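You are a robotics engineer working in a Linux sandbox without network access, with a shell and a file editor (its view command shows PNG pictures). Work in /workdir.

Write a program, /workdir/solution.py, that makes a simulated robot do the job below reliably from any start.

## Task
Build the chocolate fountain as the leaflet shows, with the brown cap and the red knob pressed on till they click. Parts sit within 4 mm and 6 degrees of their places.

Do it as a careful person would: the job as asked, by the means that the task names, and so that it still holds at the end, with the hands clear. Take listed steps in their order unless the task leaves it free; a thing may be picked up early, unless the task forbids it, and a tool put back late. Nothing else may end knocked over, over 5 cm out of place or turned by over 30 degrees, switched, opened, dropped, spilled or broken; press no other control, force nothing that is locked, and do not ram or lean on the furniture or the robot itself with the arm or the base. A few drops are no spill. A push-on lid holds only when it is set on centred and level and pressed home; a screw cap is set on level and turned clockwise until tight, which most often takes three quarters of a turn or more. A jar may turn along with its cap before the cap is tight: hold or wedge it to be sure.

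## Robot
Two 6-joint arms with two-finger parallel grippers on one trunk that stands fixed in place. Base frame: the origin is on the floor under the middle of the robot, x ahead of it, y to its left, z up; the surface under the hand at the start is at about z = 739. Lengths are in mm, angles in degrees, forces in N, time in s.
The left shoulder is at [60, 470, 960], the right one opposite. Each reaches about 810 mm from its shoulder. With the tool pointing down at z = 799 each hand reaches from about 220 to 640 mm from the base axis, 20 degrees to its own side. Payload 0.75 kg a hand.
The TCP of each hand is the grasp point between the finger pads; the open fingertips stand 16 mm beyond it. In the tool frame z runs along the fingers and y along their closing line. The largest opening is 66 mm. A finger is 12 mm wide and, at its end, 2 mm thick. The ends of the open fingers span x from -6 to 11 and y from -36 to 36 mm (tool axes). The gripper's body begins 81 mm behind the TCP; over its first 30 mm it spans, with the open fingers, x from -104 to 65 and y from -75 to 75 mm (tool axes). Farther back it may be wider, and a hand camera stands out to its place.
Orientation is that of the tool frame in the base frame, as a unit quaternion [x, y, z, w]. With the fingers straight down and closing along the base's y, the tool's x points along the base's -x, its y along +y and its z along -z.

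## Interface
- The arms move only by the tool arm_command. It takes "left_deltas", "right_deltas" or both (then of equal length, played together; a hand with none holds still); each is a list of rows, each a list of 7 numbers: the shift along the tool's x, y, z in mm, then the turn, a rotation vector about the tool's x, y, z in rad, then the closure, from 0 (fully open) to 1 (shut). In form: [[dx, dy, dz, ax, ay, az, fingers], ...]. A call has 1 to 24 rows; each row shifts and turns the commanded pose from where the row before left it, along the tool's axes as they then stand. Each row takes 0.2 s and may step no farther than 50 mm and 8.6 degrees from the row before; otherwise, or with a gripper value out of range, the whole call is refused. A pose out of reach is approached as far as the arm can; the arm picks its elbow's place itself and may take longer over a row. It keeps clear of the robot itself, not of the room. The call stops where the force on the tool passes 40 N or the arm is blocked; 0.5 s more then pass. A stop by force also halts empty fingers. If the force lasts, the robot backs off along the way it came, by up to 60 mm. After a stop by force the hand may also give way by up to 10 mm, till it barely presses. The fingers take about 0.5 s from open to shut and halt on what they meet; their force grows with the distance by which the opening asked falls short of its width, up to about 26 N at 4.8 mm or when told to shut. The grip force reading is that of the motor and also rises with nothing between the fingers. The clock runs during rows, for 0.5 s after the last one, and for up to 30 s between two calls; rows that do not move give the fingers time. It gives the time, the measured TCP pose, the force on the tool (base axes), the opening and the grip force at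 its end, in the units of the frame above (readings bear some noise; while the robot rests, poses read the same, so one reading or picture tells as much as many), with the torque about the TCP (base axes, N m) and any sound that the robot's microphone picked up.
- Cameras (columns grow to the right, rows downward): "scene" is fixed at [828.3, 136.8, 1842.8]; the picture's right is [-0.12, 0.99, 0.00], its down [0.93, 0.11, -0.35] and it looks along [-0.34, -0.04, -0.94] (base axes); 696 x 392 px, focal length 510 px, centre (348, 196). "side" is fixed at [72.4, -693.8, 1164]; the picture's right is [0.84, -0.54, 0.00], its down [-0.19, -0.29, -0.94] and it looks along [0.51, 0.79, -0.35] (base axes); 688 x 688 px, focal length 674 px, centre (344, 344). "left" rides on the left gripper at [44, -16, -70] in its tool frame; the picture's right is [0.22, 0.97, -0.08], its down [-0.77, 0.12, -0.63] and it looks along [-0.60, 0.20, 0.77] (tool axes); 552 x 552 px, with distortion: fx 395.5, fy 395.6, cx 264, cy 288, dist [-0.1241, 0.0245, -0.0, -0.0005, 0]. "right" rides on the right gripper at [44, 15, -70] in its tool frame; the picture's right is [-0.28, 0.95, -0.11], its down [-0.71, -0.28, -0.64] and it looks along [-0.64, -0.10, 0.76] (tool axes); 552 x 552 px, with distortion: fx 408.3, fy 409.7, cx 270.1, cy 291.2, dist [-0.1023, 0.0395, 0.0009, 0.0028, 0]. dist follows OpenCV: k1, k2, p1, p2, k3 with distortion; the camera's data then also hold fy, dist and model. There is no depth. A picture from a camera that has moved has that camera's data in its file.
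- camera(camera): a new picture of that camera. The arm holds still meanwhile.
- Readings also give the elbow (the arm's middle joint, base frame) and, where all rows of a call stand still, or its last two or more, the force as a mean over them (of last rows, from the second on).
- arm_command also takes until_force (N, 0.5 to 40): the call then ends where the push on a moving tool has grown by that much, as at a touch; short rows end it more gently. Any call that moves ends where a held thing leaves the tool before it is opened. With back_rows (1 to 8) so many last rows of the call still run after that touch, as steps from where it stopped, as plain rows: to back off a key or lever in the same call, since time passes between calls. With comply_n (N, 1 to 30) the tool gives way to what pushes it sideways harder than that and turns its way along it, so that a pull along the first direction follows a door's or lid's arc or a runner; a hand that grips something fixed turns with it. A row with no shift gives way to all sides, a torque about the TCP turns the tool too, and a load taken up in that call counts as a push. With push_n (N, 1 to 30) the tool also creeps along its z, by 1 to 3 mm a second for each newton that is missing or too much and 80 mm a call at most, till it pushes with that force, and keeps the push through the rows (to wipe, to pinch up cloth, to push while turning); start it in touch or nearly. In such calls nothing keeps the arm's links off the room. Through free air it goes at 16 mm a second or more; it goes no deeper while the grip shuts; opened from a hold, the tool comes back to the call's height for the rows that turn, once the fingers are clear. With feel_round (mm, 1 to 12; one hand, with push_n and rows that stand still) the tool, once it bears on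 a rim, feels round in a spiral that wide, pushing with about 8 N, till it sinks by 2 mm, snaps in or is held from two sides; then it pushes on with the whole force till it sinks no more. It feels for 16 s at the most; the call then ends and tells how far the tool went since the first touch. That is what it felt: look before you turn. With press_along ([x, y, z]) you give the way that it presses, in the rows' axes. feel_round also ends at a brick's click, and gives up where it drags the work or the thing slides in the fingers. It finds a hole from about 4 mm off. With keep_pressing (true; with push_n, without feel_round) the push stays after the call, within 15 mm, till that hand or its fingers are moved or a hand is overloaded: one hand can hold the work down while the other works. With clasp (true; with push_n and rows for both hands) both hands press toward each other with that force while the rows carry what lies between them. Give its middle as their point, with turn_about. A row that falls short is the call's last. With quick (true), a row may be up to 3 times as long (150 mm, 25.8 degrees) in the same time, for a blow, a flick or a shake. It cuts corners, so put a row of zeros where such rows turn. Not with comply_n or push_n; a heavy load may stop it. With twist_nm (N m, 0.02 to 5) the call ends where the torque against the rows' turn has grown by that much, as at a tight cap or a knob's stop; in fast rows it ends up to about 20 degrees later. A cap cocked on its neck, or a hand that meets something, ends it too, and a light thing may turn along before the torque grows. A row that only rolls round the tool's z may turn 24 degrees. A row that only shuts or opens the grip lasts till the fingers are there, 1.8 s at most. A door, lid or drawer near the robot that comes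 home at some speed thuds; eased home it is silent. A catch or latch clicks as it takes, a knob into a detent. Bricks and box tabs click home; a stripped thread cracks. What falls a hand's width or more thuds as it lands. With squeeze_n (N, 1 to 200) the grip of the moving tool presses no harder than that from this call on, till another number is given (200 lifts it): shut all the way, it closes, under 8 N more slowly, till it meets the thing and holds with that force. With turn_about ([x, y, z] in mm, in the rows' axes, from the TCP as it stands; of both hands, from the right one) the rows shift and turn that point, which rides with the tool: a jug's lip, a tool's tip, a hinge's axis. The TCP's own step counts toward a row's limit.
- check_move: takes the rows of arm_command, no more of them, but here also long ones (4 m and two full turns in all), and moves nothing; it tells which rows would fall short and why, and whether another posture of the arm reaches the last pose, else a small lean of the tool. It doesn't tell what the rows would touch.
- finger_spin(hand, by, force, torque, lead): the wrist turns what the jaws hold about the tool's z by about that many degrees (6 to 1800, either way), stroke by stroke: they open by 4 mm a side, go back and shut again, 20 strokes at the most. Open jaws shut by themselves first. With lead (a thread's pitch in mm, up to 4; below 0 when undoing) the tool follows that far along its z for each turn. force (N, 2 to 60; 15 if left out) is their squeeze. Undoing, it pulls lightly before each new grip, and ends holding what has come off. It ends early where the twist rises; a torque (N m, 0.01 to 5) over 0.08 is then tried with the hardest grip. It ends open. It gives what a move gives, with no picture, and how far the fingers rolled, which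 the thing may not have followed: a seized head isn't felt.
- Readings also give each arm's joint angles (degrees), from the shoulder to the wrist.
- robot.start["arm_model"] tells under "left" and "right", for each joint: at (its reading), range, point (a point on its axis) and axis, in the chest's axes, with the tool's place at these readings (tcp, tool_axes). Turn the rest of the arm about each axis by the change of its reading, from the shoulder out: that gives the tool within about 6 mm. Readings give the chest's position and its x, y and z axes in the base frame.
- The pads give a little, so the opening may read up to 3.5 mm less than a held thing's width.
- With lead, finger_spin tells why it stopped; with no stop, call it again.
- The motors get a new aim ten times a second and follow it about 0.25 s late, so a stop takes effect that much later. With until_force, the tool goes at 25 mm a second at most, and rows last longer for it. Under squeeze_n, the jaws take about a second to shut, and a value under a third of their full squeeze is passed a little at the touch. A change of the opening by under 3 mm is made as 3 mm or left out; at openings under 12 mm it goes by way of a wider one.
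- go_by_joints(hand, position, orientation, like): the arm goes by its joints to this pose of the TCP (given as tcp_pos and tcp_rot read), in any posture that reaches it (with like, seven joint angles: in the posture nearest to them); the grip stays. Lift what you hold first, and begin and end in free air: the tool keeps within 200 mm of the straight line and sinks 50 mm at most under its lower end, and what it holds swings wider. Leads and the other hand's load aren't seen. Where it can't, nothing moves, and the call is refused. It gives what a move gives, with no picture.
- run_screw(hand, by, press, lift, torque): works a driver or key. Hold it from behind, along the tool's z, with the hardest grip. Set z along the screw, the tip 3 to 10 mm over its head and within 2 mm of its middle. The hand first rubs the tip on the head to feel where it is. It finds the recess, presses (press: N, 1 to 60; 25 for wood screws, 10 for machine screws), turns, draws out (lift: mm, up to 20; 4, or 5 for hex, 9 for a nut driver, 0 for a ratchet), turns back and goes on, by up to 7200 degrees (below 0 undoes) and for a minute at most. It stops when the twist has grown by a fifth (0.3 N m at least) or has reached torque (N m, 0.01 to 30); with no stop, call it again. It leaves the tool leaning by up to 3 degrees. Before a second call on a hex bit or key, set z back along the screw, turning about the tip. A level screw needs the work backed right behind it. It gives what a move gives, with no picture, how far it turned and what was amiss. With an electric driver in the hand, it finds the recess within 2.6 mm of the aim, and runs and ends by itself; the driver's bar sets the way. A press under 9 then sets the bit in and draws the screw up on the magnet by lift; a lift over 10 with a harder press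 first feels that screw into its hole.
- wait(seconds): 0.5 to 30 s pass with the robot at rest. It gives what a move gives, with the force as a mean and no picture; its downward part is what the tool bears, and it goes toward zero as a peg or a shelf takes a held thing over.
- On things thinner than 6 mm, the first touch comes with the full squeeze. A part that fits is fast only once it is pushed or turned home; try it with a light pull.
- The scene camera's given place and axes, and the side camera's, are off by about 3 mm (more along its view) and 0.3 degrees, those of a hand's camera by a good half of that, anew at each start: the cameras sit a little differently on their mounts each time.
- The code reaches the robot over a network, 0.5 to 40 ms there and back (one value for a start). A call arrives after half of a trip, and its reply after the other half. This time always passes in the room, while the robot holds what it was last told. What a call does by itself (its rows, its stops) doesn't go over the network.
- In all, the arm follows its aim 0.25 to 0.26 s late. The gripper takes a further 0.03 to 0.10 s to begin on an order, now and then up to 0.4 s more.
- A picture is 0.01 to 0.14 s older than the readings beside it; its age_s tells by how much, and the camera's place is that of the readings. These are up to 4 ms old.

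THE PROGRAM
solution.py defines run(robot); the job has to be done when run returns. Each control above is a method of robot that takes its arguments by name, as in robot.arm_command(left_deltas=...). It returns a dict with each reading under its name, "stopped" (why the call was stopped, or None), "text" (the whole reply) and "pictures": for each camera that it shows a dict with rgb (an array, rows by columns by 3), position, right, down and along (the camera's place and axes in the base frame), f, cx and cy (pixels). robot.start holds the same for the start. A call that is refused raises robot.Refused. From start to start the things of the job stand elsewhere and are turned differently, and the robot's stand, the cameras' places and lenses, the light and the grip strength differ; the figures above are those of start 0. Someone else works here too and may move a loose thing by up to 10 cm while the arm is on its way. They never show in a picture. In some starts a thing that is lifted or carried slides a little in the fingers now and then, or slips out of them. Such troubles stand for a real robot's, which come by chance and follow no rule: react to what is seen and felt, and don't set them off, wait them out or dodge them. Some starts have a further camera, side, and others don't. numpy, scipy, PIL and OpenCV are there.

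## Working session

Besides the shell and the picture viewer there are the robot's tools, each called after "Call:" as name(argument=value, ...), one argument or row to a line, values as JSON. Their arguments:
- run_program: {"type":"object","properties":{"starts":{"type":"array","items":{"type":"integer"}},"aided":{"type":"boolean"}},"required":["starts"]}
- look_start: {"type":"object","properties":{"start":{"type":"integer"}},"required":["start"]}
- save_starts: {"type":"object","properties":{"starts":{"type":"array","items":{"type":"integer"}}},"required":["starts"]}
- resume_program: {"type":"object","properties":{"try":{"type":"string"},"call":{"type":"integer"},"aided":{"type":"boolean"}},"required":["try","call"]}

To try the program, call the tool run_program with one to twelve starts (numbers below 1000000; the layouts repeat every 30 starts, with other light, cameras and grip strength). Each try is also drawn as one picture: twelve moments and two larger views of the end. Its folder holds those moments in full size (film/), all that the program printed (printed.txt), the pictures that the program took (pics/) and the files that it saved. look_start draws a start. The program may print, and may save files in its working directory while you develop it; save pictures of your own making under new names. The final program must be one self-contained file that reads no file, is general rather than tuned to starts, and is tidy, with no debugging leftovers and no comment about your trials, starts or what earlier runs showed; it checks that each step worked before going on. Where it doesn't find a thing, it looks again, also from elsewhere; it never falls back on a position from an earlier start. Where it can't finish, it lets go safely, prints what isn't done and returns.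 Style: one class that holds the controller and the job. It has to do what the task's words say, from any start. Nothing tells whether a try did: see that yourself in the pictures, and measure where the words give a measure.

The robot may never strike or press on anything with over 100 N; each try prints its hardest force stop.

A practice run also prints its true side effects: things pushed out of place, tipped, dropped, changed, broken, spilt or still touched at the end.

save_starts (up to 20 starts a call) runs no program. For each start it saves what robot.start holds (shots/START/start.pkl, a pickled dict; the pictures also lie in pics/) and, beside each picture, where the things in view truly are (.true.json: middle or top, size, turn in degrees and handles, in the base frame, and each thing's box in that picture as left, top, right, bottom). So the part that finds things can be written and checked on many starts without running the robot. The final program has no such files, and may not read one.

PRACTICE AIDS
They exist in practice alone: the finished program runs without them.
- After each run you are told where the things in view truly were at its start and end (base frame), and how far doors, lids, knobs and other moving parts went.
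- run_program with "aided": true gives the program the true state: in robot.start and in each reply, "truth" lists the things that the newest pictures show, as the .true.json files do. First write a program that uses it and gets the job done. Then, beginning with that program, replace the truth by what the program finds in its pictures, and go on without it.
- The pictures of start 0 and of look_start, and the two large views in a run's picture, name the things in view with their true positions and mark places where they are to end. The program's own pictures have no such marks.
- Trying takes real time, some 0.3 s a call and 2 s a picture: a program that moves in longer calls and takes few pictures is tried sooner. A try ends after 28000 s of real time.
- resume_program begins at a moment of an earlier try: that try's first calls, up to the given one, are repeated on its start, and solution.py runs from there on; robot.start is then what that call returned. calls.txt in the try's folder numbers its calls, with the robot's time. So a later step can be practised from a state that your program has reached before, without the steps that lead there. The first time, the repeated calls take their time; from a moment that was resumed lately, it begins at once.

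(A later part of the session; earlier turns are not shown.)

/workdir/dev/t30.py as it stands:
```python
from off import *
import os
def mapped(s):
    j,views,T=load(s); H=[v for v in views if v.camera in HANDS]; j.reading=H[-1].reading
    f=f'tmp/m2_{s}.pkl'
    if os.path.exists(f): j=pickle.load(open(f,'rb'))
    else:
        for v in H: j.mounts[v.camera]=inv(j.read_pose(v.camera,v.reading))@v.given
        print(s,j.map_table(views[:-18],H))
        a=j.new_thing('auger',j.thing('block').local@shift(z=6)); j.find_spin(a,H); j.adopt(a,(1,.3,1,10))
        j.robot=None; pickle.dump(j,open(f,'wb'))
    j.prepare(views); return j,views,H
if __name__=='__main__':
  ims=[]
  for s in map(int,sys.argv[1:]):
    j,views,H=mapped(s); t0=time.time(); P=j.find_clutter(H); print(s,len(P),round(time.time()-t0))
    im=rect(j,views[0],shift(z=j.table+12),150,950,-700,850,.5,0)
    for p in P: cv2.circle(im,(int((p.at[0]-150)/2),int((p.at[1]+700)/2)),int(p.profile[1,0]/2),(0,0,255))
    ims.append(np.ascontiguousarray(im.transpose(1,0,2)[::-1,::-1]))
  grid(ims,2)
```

View /workdir/tmp/a.jpg

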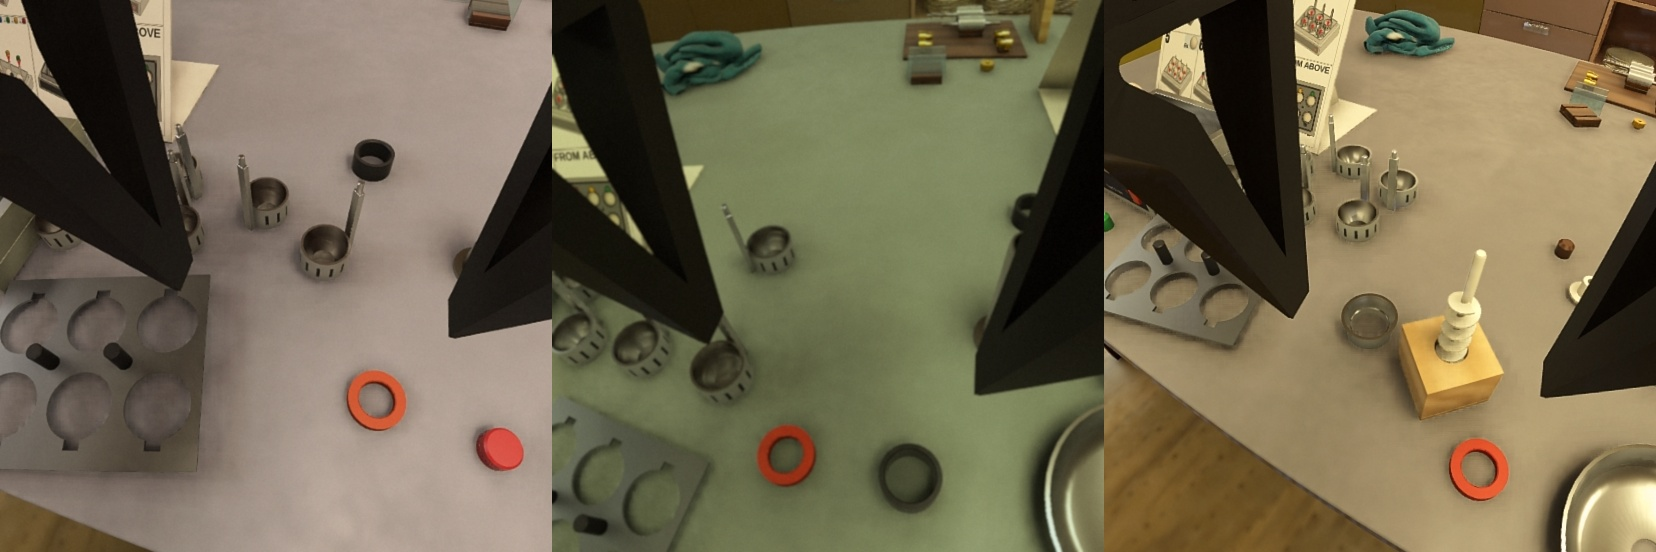

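```bash
cd /workdir/dev; export OMP_NUM_THREADS=1; sed -i "s#f'tmp/m2#f'/workdir/tmp/m2#" t30.py; (python t30.py 0 1 2 5 9 >/tmp/o1 2>&1 & python t30.py 12 16 21 26 28 > /tmp/o2 2>&1; wait); cat /tmp/o1 /tmp/o2 | tr '\n' ';' | cut -c1-600; python t30.py 0 1 2 5 9 12 >/dev/null
```

```text
0 [];0 2 0;1 [];1 3 0;2 [];2 4 0;5 [];5 3 0;9 [];9 4 0;12 [];12 8 0;16 [];16 2 0;21 [];21 5 0;26 [];26 3 0;28 [];28 2 0;
```

View /workdir/tmp/a.jpg

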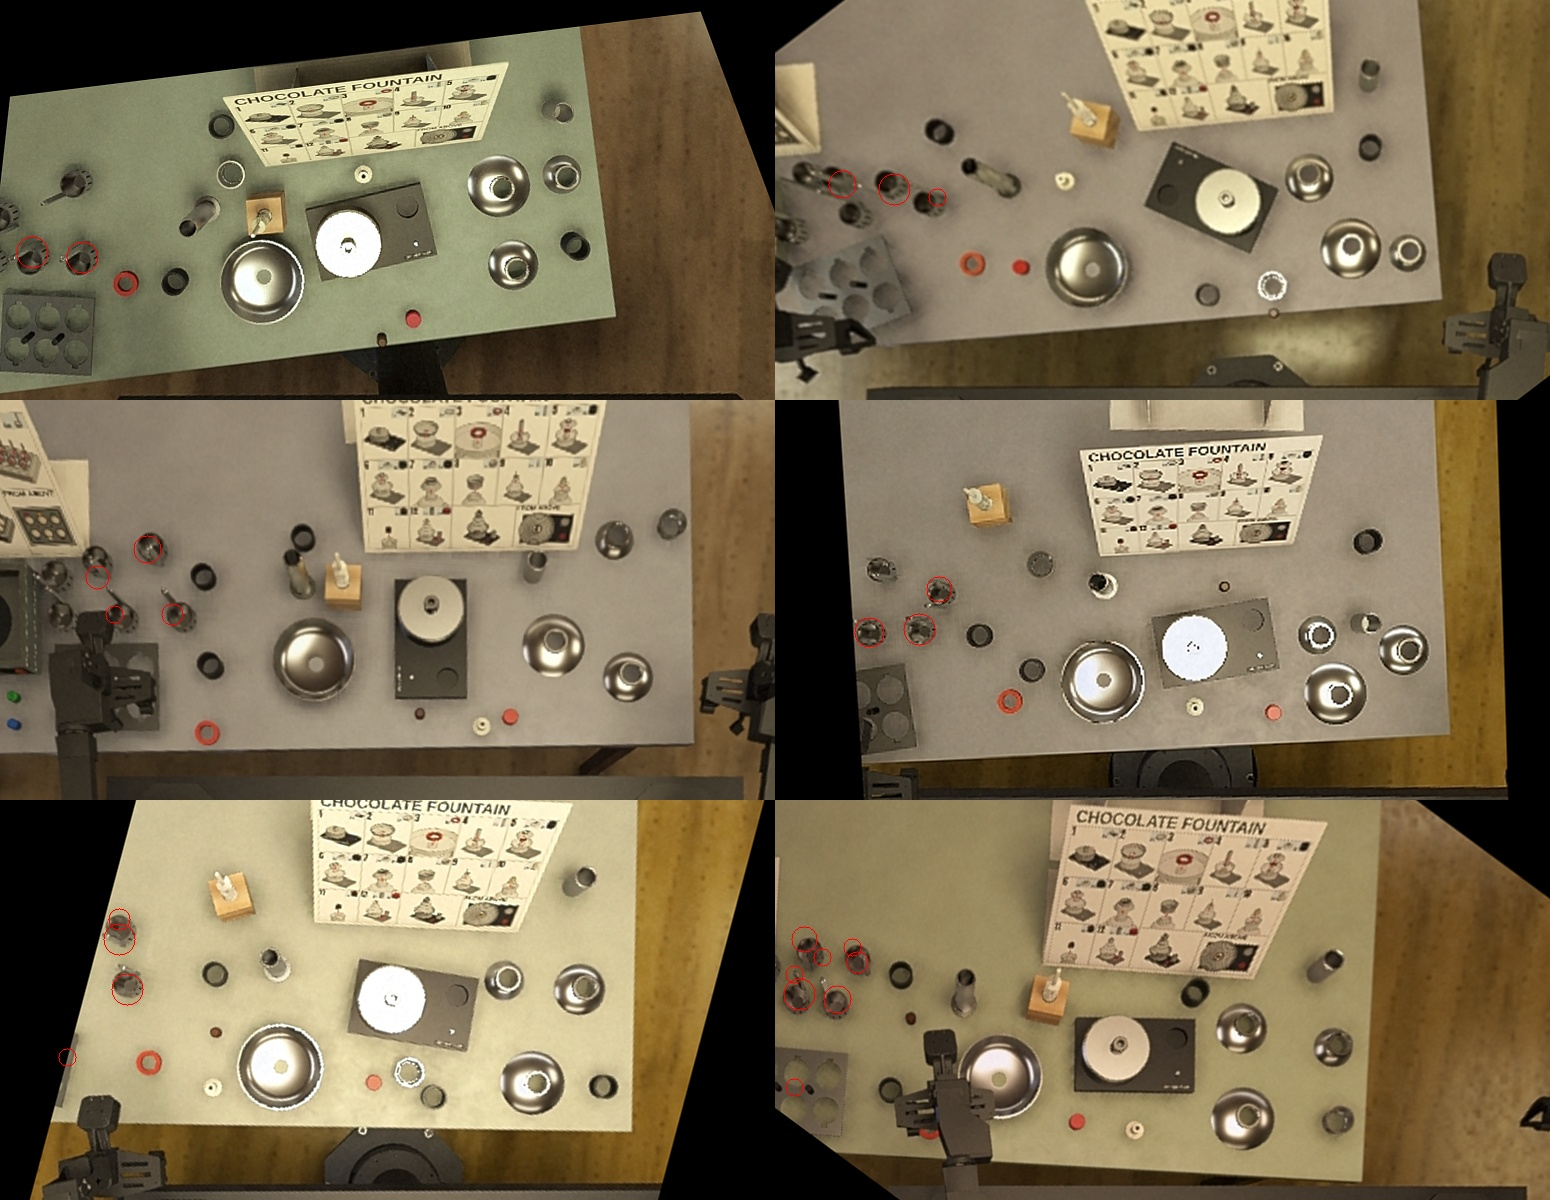

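```bash
cd /workdir; wc -l src/*.py; cat dev/mk.sh; cat solution.py; cat src/a_head.py
```

```text
   272 src/a_head.py
   479 src/b_see.py
   278 src/c_find.py
   339 src/d_plan.py
   112 src/e_move.py
   477 src/f_job.py
  1957 total
#!/bin/bash
cd /workdir; cat src/[a-z]_*.py > dev/job.py
import sys; sys.path.insert(0,'/workdir/dev')
from wrap import *
def run(robot): go(robot)
"""Builds the chocolate fountain with two arms.

The hand cameras find the parts by their outlines. One Kalman filter holds the
poses of all things together with the errors of the arms' readings, and every
picture refines it. Lengths are in mm, angles in degrees, poses are 4 x 4
matrices and twists are (shift, rotation vector in rad).
"""
from contextlib import contextmanager, suppress
from itertools import combinations, product
from types import SimpleNamespace as Record

import cv2
import numpy as np
from numpy.linalg import inv, norm
from scipy.spatial import ConvexHull
from scipy.spatial.transform import Rotation

X, Y, Z = 0, 1, 2
DEG = np.pi / 180


def shift(x=0.0, y=0.0, z=0.0):
    """Pose(s) of a translation."""
    step = np.stack(np.broadcast_arrays(x, y, z), -1)
    pose = np.tile(np.eye(4), step.shape[:-1] + (1, 1))
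    pose[..., :3, 3] = step
    return pose


def turn(axis, angle):
    """Pose(s) of a rotation about a coordinate axis."""
    angle = np.asarray(angle) * DEG
    i, j = (axis + 1) % 3, (axis + 2) % 3
    pose = np.tile(np.eye(4), angle.shape + (1, 1))
    pose[..., i, i] = pose[..., j, j] = np.cos(angle)
    pose[..., j, i] = np.sin(angle)
    pose[..., i, j] = -np.sin(angle)
    return pose


def from_twist(twist):
    pose = shift(*twist[:3])
    pose[:3, :3] = cv2.Rodrigues(np.array(twist[3:6], float))[0]
    return pose


def to_twist(pose):
    return np.r_[pose[:3, 3], Rotation.from_matrix(pose[:3, :3]).as_rotvec()]


def adjoint(pose):
    """Matrix that takes a twist from the pose's own axes to the outer ones."""
    matrix = np.zeros((6, 6))
    matrix[:3, :3] = matrix[3:, 3:] = pose[:3, :3]
    matrix[:3, 3:] = np.cross(pose[:3, 3], pose[:3, :3].T).T
    return matrix


def moved(pose, points):
    return points @ np.swapaxes(pose[..., :3, :3], -1, -2) + pose[..., None, :3, 3]


def unit(vectors):
    return vectors / (norm(vectors, axis=-1, keepdims=True) + 1e-12)


def wrapped(angle):
    return (angle + 180) % 360 - 180


def upright(pose, x, y, z):
    """The pose set level at a place, with its turn about the vertical kept."""
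    return shift(x, y, z) @ turn(Z, np.arctan2(pose[Y, X], pose[X, X]) / DEG)


def lathe(*profile, at=(0, 0), solid=True, pitch=0):
    """A piece turned about z; its (r, z) profile runs outwards, up and inwards.

    One that isn't solid is a hole; one with a pitch is a screw's flight within that profile.
    """
    profile, at = np.array(profile, float), np.r_[at, 0.0]
    (_, low), (radius, high) = profile.min(0), profile.max(0)
    return Record(profile=profile, at=at, solid=solid, pitch=pitch, field=None,
                  extent=at + [(-radius, -radius, low), (radius, radius, high)])


def bore(radius, low, high):
    """Profile of a hole with chamfered ends, from the top down."""
    return (radius + 1, high), (radius, high - 1), (radius, low + 1), (radius + 1, low)


def ring(inner, outer, height):
    return lathe((inner + 1, 0), (outer, 0), (outer, height), *bore(inner, 0, height))


def tier(rim, low, high):
    return lathe((rim, 0), (low, 6.1), (high, 12.25), (23.5, 18.4), (23.5, 28), *bore(18.7, 15.3, 28), (23.5, 15.3))


def convex(*corners):
    """A convex piece with its face planes and sharp edges."""
    hull = ConvexHull(np.array(corners, float))
    edges = [hull.points[np.delete(hull.simplices[i], k)]
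             for (i, k), j in np.ndenumerate(hull.neighbors)
             if i < j and hull.equations[i, :3] @ hull.equations[j, :3] < 0.999]
    return Record(profile=None, planes=np.unique(hull.equations.round(6), axis=0),
                  edges=np.array(edges), faces=hull.points[hull.simplices], solid=True,
                  extent=np.array([hull.min_bound, hull.max_bound]))


def box(xs, ys, zs):
    return convex(*product(xs, ys, zs))


# The arms.
HANDS = ("left", "right")
OTHER = {"left": "right", "right": "left"}
SIDE = {"left": 1, "right": -1}
SHOULDER = {hand: np.array([60.0, 470.0 * SIDE[hand], 960.0]) for hand in HANDS}
UPPER_ARM, FOREARM, WRIST_TO_TCP, ELBOW_OFFSET = 305.85, 300.0, 199.75, 11.23
JOINT_LOW = np.array([-170, -95, 28, -150, 8, -165])
JOINT_HIGH = np.array([170, 69.5, 160, 150, 121, 165])
FULL_GAP = 66.0
SAG = 7.0  # the tool comes to rest about this far under its command
PLAY = np.array([0.19, 0.52, 0.22, 0, 0, 0])  # friction holds a joint till its command is this far ahead
STIFFNESS = np.array([5000, 4700, 2700, 1500, 3000, 1500])  # N mm for each degree
LEEWAY = np.r_[0.3, 0.3, 0.7, np.array([0.6, 0.6, 1.2]) * DEG]  # errors of a fine move that weigh alike
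STANDOFF = 55.0  # from here an open hand goes straight in, and to here it backs off
TOUCH, FULL_PUSH = 8.0, 34.0  # upward forces on the tool
RELAY_COST = 5.0  # what setting a part down and taking it anew weighs against strained postures

# The gripper in the tool frame; a finger's y counts outwards from its pad.
FINGER_SILHOUETTE = np.array([(-21.1, 4.87, -40), (-1.29, -0.34, 15.48), (8.62, -0.09, 15.72),
                              (8.11, 2.3, 15.84), (20.17, 24.05, -40)])
FINGER = [
    convex(*product((-2, 9.3), (0, 3), (16,)), (-26, 6, -52), (25, 4, -52), (-26, 28, -52), (24, 30, -52)),
    box((-32, 24), (7, 34), (-72, -43)),
]
PALM = [
    box((-24, 19), (-76, 76), (-100, -72)),
    box((-35, 35), (-36, 36), (-200, -100)),
    convex(*product((-110, -60), (-25, 25), (-140, -92)), *product((-35,), (-25, 25), (-160, -120))),
]
CAMERA_BODY = box((-9, 9), (-9, 9), (-22, -2))
FOREARM_BODY = box((-34, 34), (-34, 34), (-240, 30))
ROBOT_SHELF = box((-200, 175), (-700, 700), (780, 905))

# How far the readings may be off: joints, arm base, camera mount, and a rest
# that changes with the posture.
JOINT_ERROR = np.array([0.8, 0.8, 0.8, 2.5, 2.5, 2.5]) * DEG
FOOT_ERROR = np.r_[4, 4, 4, np.array([0.4, 0.4, 0.1]) * DEG]
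MOUNT_ERROR = np.r_[2, 2, 4, np.full(3, 0.2 * DEG)]
WOBBLE_ERROR = np.r_[np.full(3, 0.35), np.full(3, 0.1 * DEG)]
ARM_ERROR = np.r_[JOINT_ERROR, FOOT_ERROR, MOUNT_ERROR, WOBBLE_ERROR]
JOINTS, FOOT, MOUNT, WOBBLE = (
    {hand: slice(24 * i + k, 24 * i + k + 6) for i, hand in enumerate(HANDS)} for k in (0, 6, 12, 18))
TABLE, SCALE, FIRST_THING = 48, 49, 50

# The things at their nominal size, each standing on z = 0.
HUB, PIN, RECESS = (-45.86, 0.0), (81.35, -38.5), (81.33, 32.75)
SHAPES = {
    "base": [
        lathe((65.3, 22.35), (65.3, 57.2), (61.5, 61.3), (14.35, 61.3), (14.35, 85.8),
              (12.04, 88.5), (7.07, 88.5), (4.5, 78), (0, 78), at=HUB),
        lathe((3.6, 22.35), (3.6, 30.9), (2.5, 32.2), (0, 32.2), at=PIN),
        lathe((21.55, 22.35), (21.54, 22.35), (21.54, 9.4), (0, 9.4), at=RECESS, solid=False),
        box((-118, 118), (-72.2, 72.2), (2, 22.35)),
    ],
    "basin": [lathe((15.13, 0), (56.3, 0), (75, 11.5), (82.6, 32.4), (79.7, 32.4), (72.7, 13.5),
                    (55.3, 3.1), (15.13, 3.1), (15.13, 0))],
    "seal": [ring(15, 24.06, 9.55)],
    "tube": [lathe((15, 0), (25.8, 0), (25.8, 5), (17.9, 5), (17.9, 128.4), (16.5, 131.2), (14.9, 131.2), (15, 0))],
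    "long spacer": [ring(18.7, 23.5, 32.8)],
    "short spacer": [ring(18.7, 23.5, 24.05)],
    "large tier": [tier(63.5, 56.9, 50.6)],
    "medium tier": [tier(50.9, 45.5, 40.4)],
    "small tier": [tier(39.4, 35.15, 31.1)],
    "crown": [lathe((19.8, 0), (23.65, 0), (23.65, 9), (27.95, 25), (24.9, 25), *bore(18.8, 0, 11.3))],
    "auger": [lathe((0, 0), (3.87, 0), (3.87, 166.8), (2.7, 168.6), (0, 168.6)),
              lathe((0, 14), (13.1, 14), (13.1, 120), (0, 120), pitch=18.05)],
    "auger tip": [lathe((3.87, 110), (3.87, 166.8), (2.7, 168.6), (0, 168.6))],
    "guide": [lathe((4.5, 0), (12.8, 0), (12.8, 5.65), (17.5, 5.65), (17.5, 8.4), (9.1, 8.4),
                    (9.1, 28.9), (4.5, 28.9), (4.5, 0))],
    "cap": [lathe((4, 0), (10.45, 0), (10.45, 15.9), (6.75, 20.25), (0, 20.25))],
    "cup": [lathe((0, 0), (20, 0), (20, 67.4), (17, 67.4), (17, 3), (0, 3))],
    "knob": [lathe((4, 0), (15.3, 0), (15.3, 14.5), (13.6, 16.45), (0, 16.45))],
    "block": [box((-33.7, 33.7), (-33.7, 33.7), (0, 57.1)),
              lathe((14.31, 57.1), (14.3, 57.1), (14.3, 6), (0, 6), solid=False)],
}


def looks(*circles, bright=(0.35, 9), red=(0, 1.35), yaws=(), centre=(0, 0), slides=(0,)):
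    """What gives a thing away: its level circles (r, z), with slides squares, and its colour against the table's."""
    return Record(circles=circles, colour=np.array([bright, red]), yaws=yaws, centre=centre, slides=slides)


GRID_CORNER, GRID_SHAPE = np.array([150.0, -700.0]), (390, 740)  # the table in cells of 2 mm
LOOKS = {
    "base": looks((65.3, 57.2), (61.5, 61.3), (13, 87), yaws=range(0, 360, 5), centre=HUB),
    "basin": looks((82.6, 32.4), (79.7, 32.4), (15.13, 3.1)),
    "large tier": looks((63.3, 0), (23.55, 28), (19.6, 28)),
    "tube": looks((25.9, 4.8), (17.9, 131), (15, 131)),
    "cup": looks((20, 0), (20, 67.4), (17, 67.4)),
    "seal": looks((24.06, 9.7), (15.1, 9.7), (24.06, 0), red=(1.7, 9)),
    "knob": looks((15.3, 0), (15.3, 14.5), (13.6, 16.45), red=(1.7, 9)),
    "block": looks((33.7, 57.1), (33.7, 0), red=(1.05, 2), yaws=range(0, 90, 6), slides=range(-28, 29, 4)),
    "medium tier": looks((50.8, 0), (23.55, 28), (19.6, 28)),
    "small tier": looks((39.3, 0), (23.55, 28), (19.6, 28)),
    "long spacer": looks((23.5, 32.8), (19, 32.8), (23.5, 0), bright=(0, 0.62)),
    "short spacer": looks((23.5, 24.05), (19, 24.05), (23.5, 0), bright=(0, 0.62)),
    "guide": looks((17.5, 8.4), (9.1, 28.9), (4.5, 28.9), bright=(0.95, 9)),
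    "cap": looks((10.45, 0), (10.45, 15.9), (6.75, 20.25), bright=(0, 0.65), red=(1.2, 2.4)),
    "crown": looks((27.9, 25), (24.9, 25), (19.2, 9.9), (23.8, 0)),
}

# Where each hand looks over the table from: x, y on its own side, and the tool's outward tilt.
SURVEY = [(220, 330, 0), (220, 140, 0), (350, 130, 0), (470, 170, 12), (360, 320, 0),
          (500, 350, 12), (500, 530, 12), (370, 520, 0), (230, 510, 0)]
SURVEY_HEIGHT, PARKED = 1010.0, (260, 440, 0)
CLUTTER_HEIGHT = 110.0  # things that are not of this job are taken to be so tall


def step(kind, width, grip, seat, host="tube", mouth=131.2, *, pad=8.0, floor=0.0, wall=None, lead=0.0, hover=22.0,
         depth=7.0, drop=0.0, at=HUB, click=False):
    """One step of the leaflet.

    The part is taken where it is `width` wide, at its height `grip` but not below `floor`, by the
    pads' point at tool z `pad`; with `wall` (radius, lean) it is pinched there. Its foot is carried
    to `hover` over the `host`, its height `lead` meets that one's height `mouth`, and its foot ends at the
    base's point `at` and height `seat`. It is threaded once it is `depth` past the mouth, and may slide the
    last `drop` by itself.
    """
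    return Record(**locals())


STEPS = [
    step("basin", 3, 24, 61.8, "base", 88.5, wall=(77.5, 19.5), drop=3),
    step("seal", 9, 6, 65.3, "base", 88.5, wall=(19.5, 0), pad=14, floor=2, depth=3, drop=28),
    step("tube", 35.8, 95, 75, "base", 88.5, pad=4),
    step("long spacer", 47, 25, 80, pad=10, drop=50),
    step("large tier", 47, 25, 97.5, pad=12, floor=17.5, lead=15.3, drop=35),
    step("short spacer", 47, 15, 125.4, drop=20),
    step("medium tier", 47, 25, 134.3, pad=12, floor=17.5, lead=15.3, drop=10),
    step("short spacer", 47, 15, 162.4, drop=10),
    step("small tier", 47, 25, 171.6, pad=12, floor=17.5, lead=15.3, drop=3),
    step("crown", 55.9, 23, 199.5, pad=6, depth=4),
    step("auger", 7.7, 158, 76, lead=14, drop=20),
    step("guide", 18.2, 22, 200.6, "auger", 168.6, pad=11, drop=28),
    step("cap", 20.9, 12, 234.2, "auger", 168.6, pad=11, depth=3, drop=8, click=True),
    step("cup", 40, 55, 9.4, "base", 22.35, at=RECESS, drop=6),
    step("knob", 30.6, 10, 23, "base", 32.2, at=PIN, pad=11, depth=3, drop=3, click=True),
]
SPINDLE = step("base", 28.7, 77, 0, floor=68)  # how the base is held to slide it
DRIFT = step("short spacer", 47, 17, 74.85, "seal", 9.55, hover=12, depth=-1, click=True)  # presses the seal home


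class Thing(Record):
    """A thing in the room, told from others by identity."""

    __eq__, __ne__, __hash__ = object.__eq__, object.__ne__, object.__hash__


class Failed(Exception):
    """The job can't be finished."""


class Stuck(Exception):
    """A step has gone wrong, and may be begun anew."""


class NoWay(Stuck):
    """An arm doesn't get to its goal."""
```

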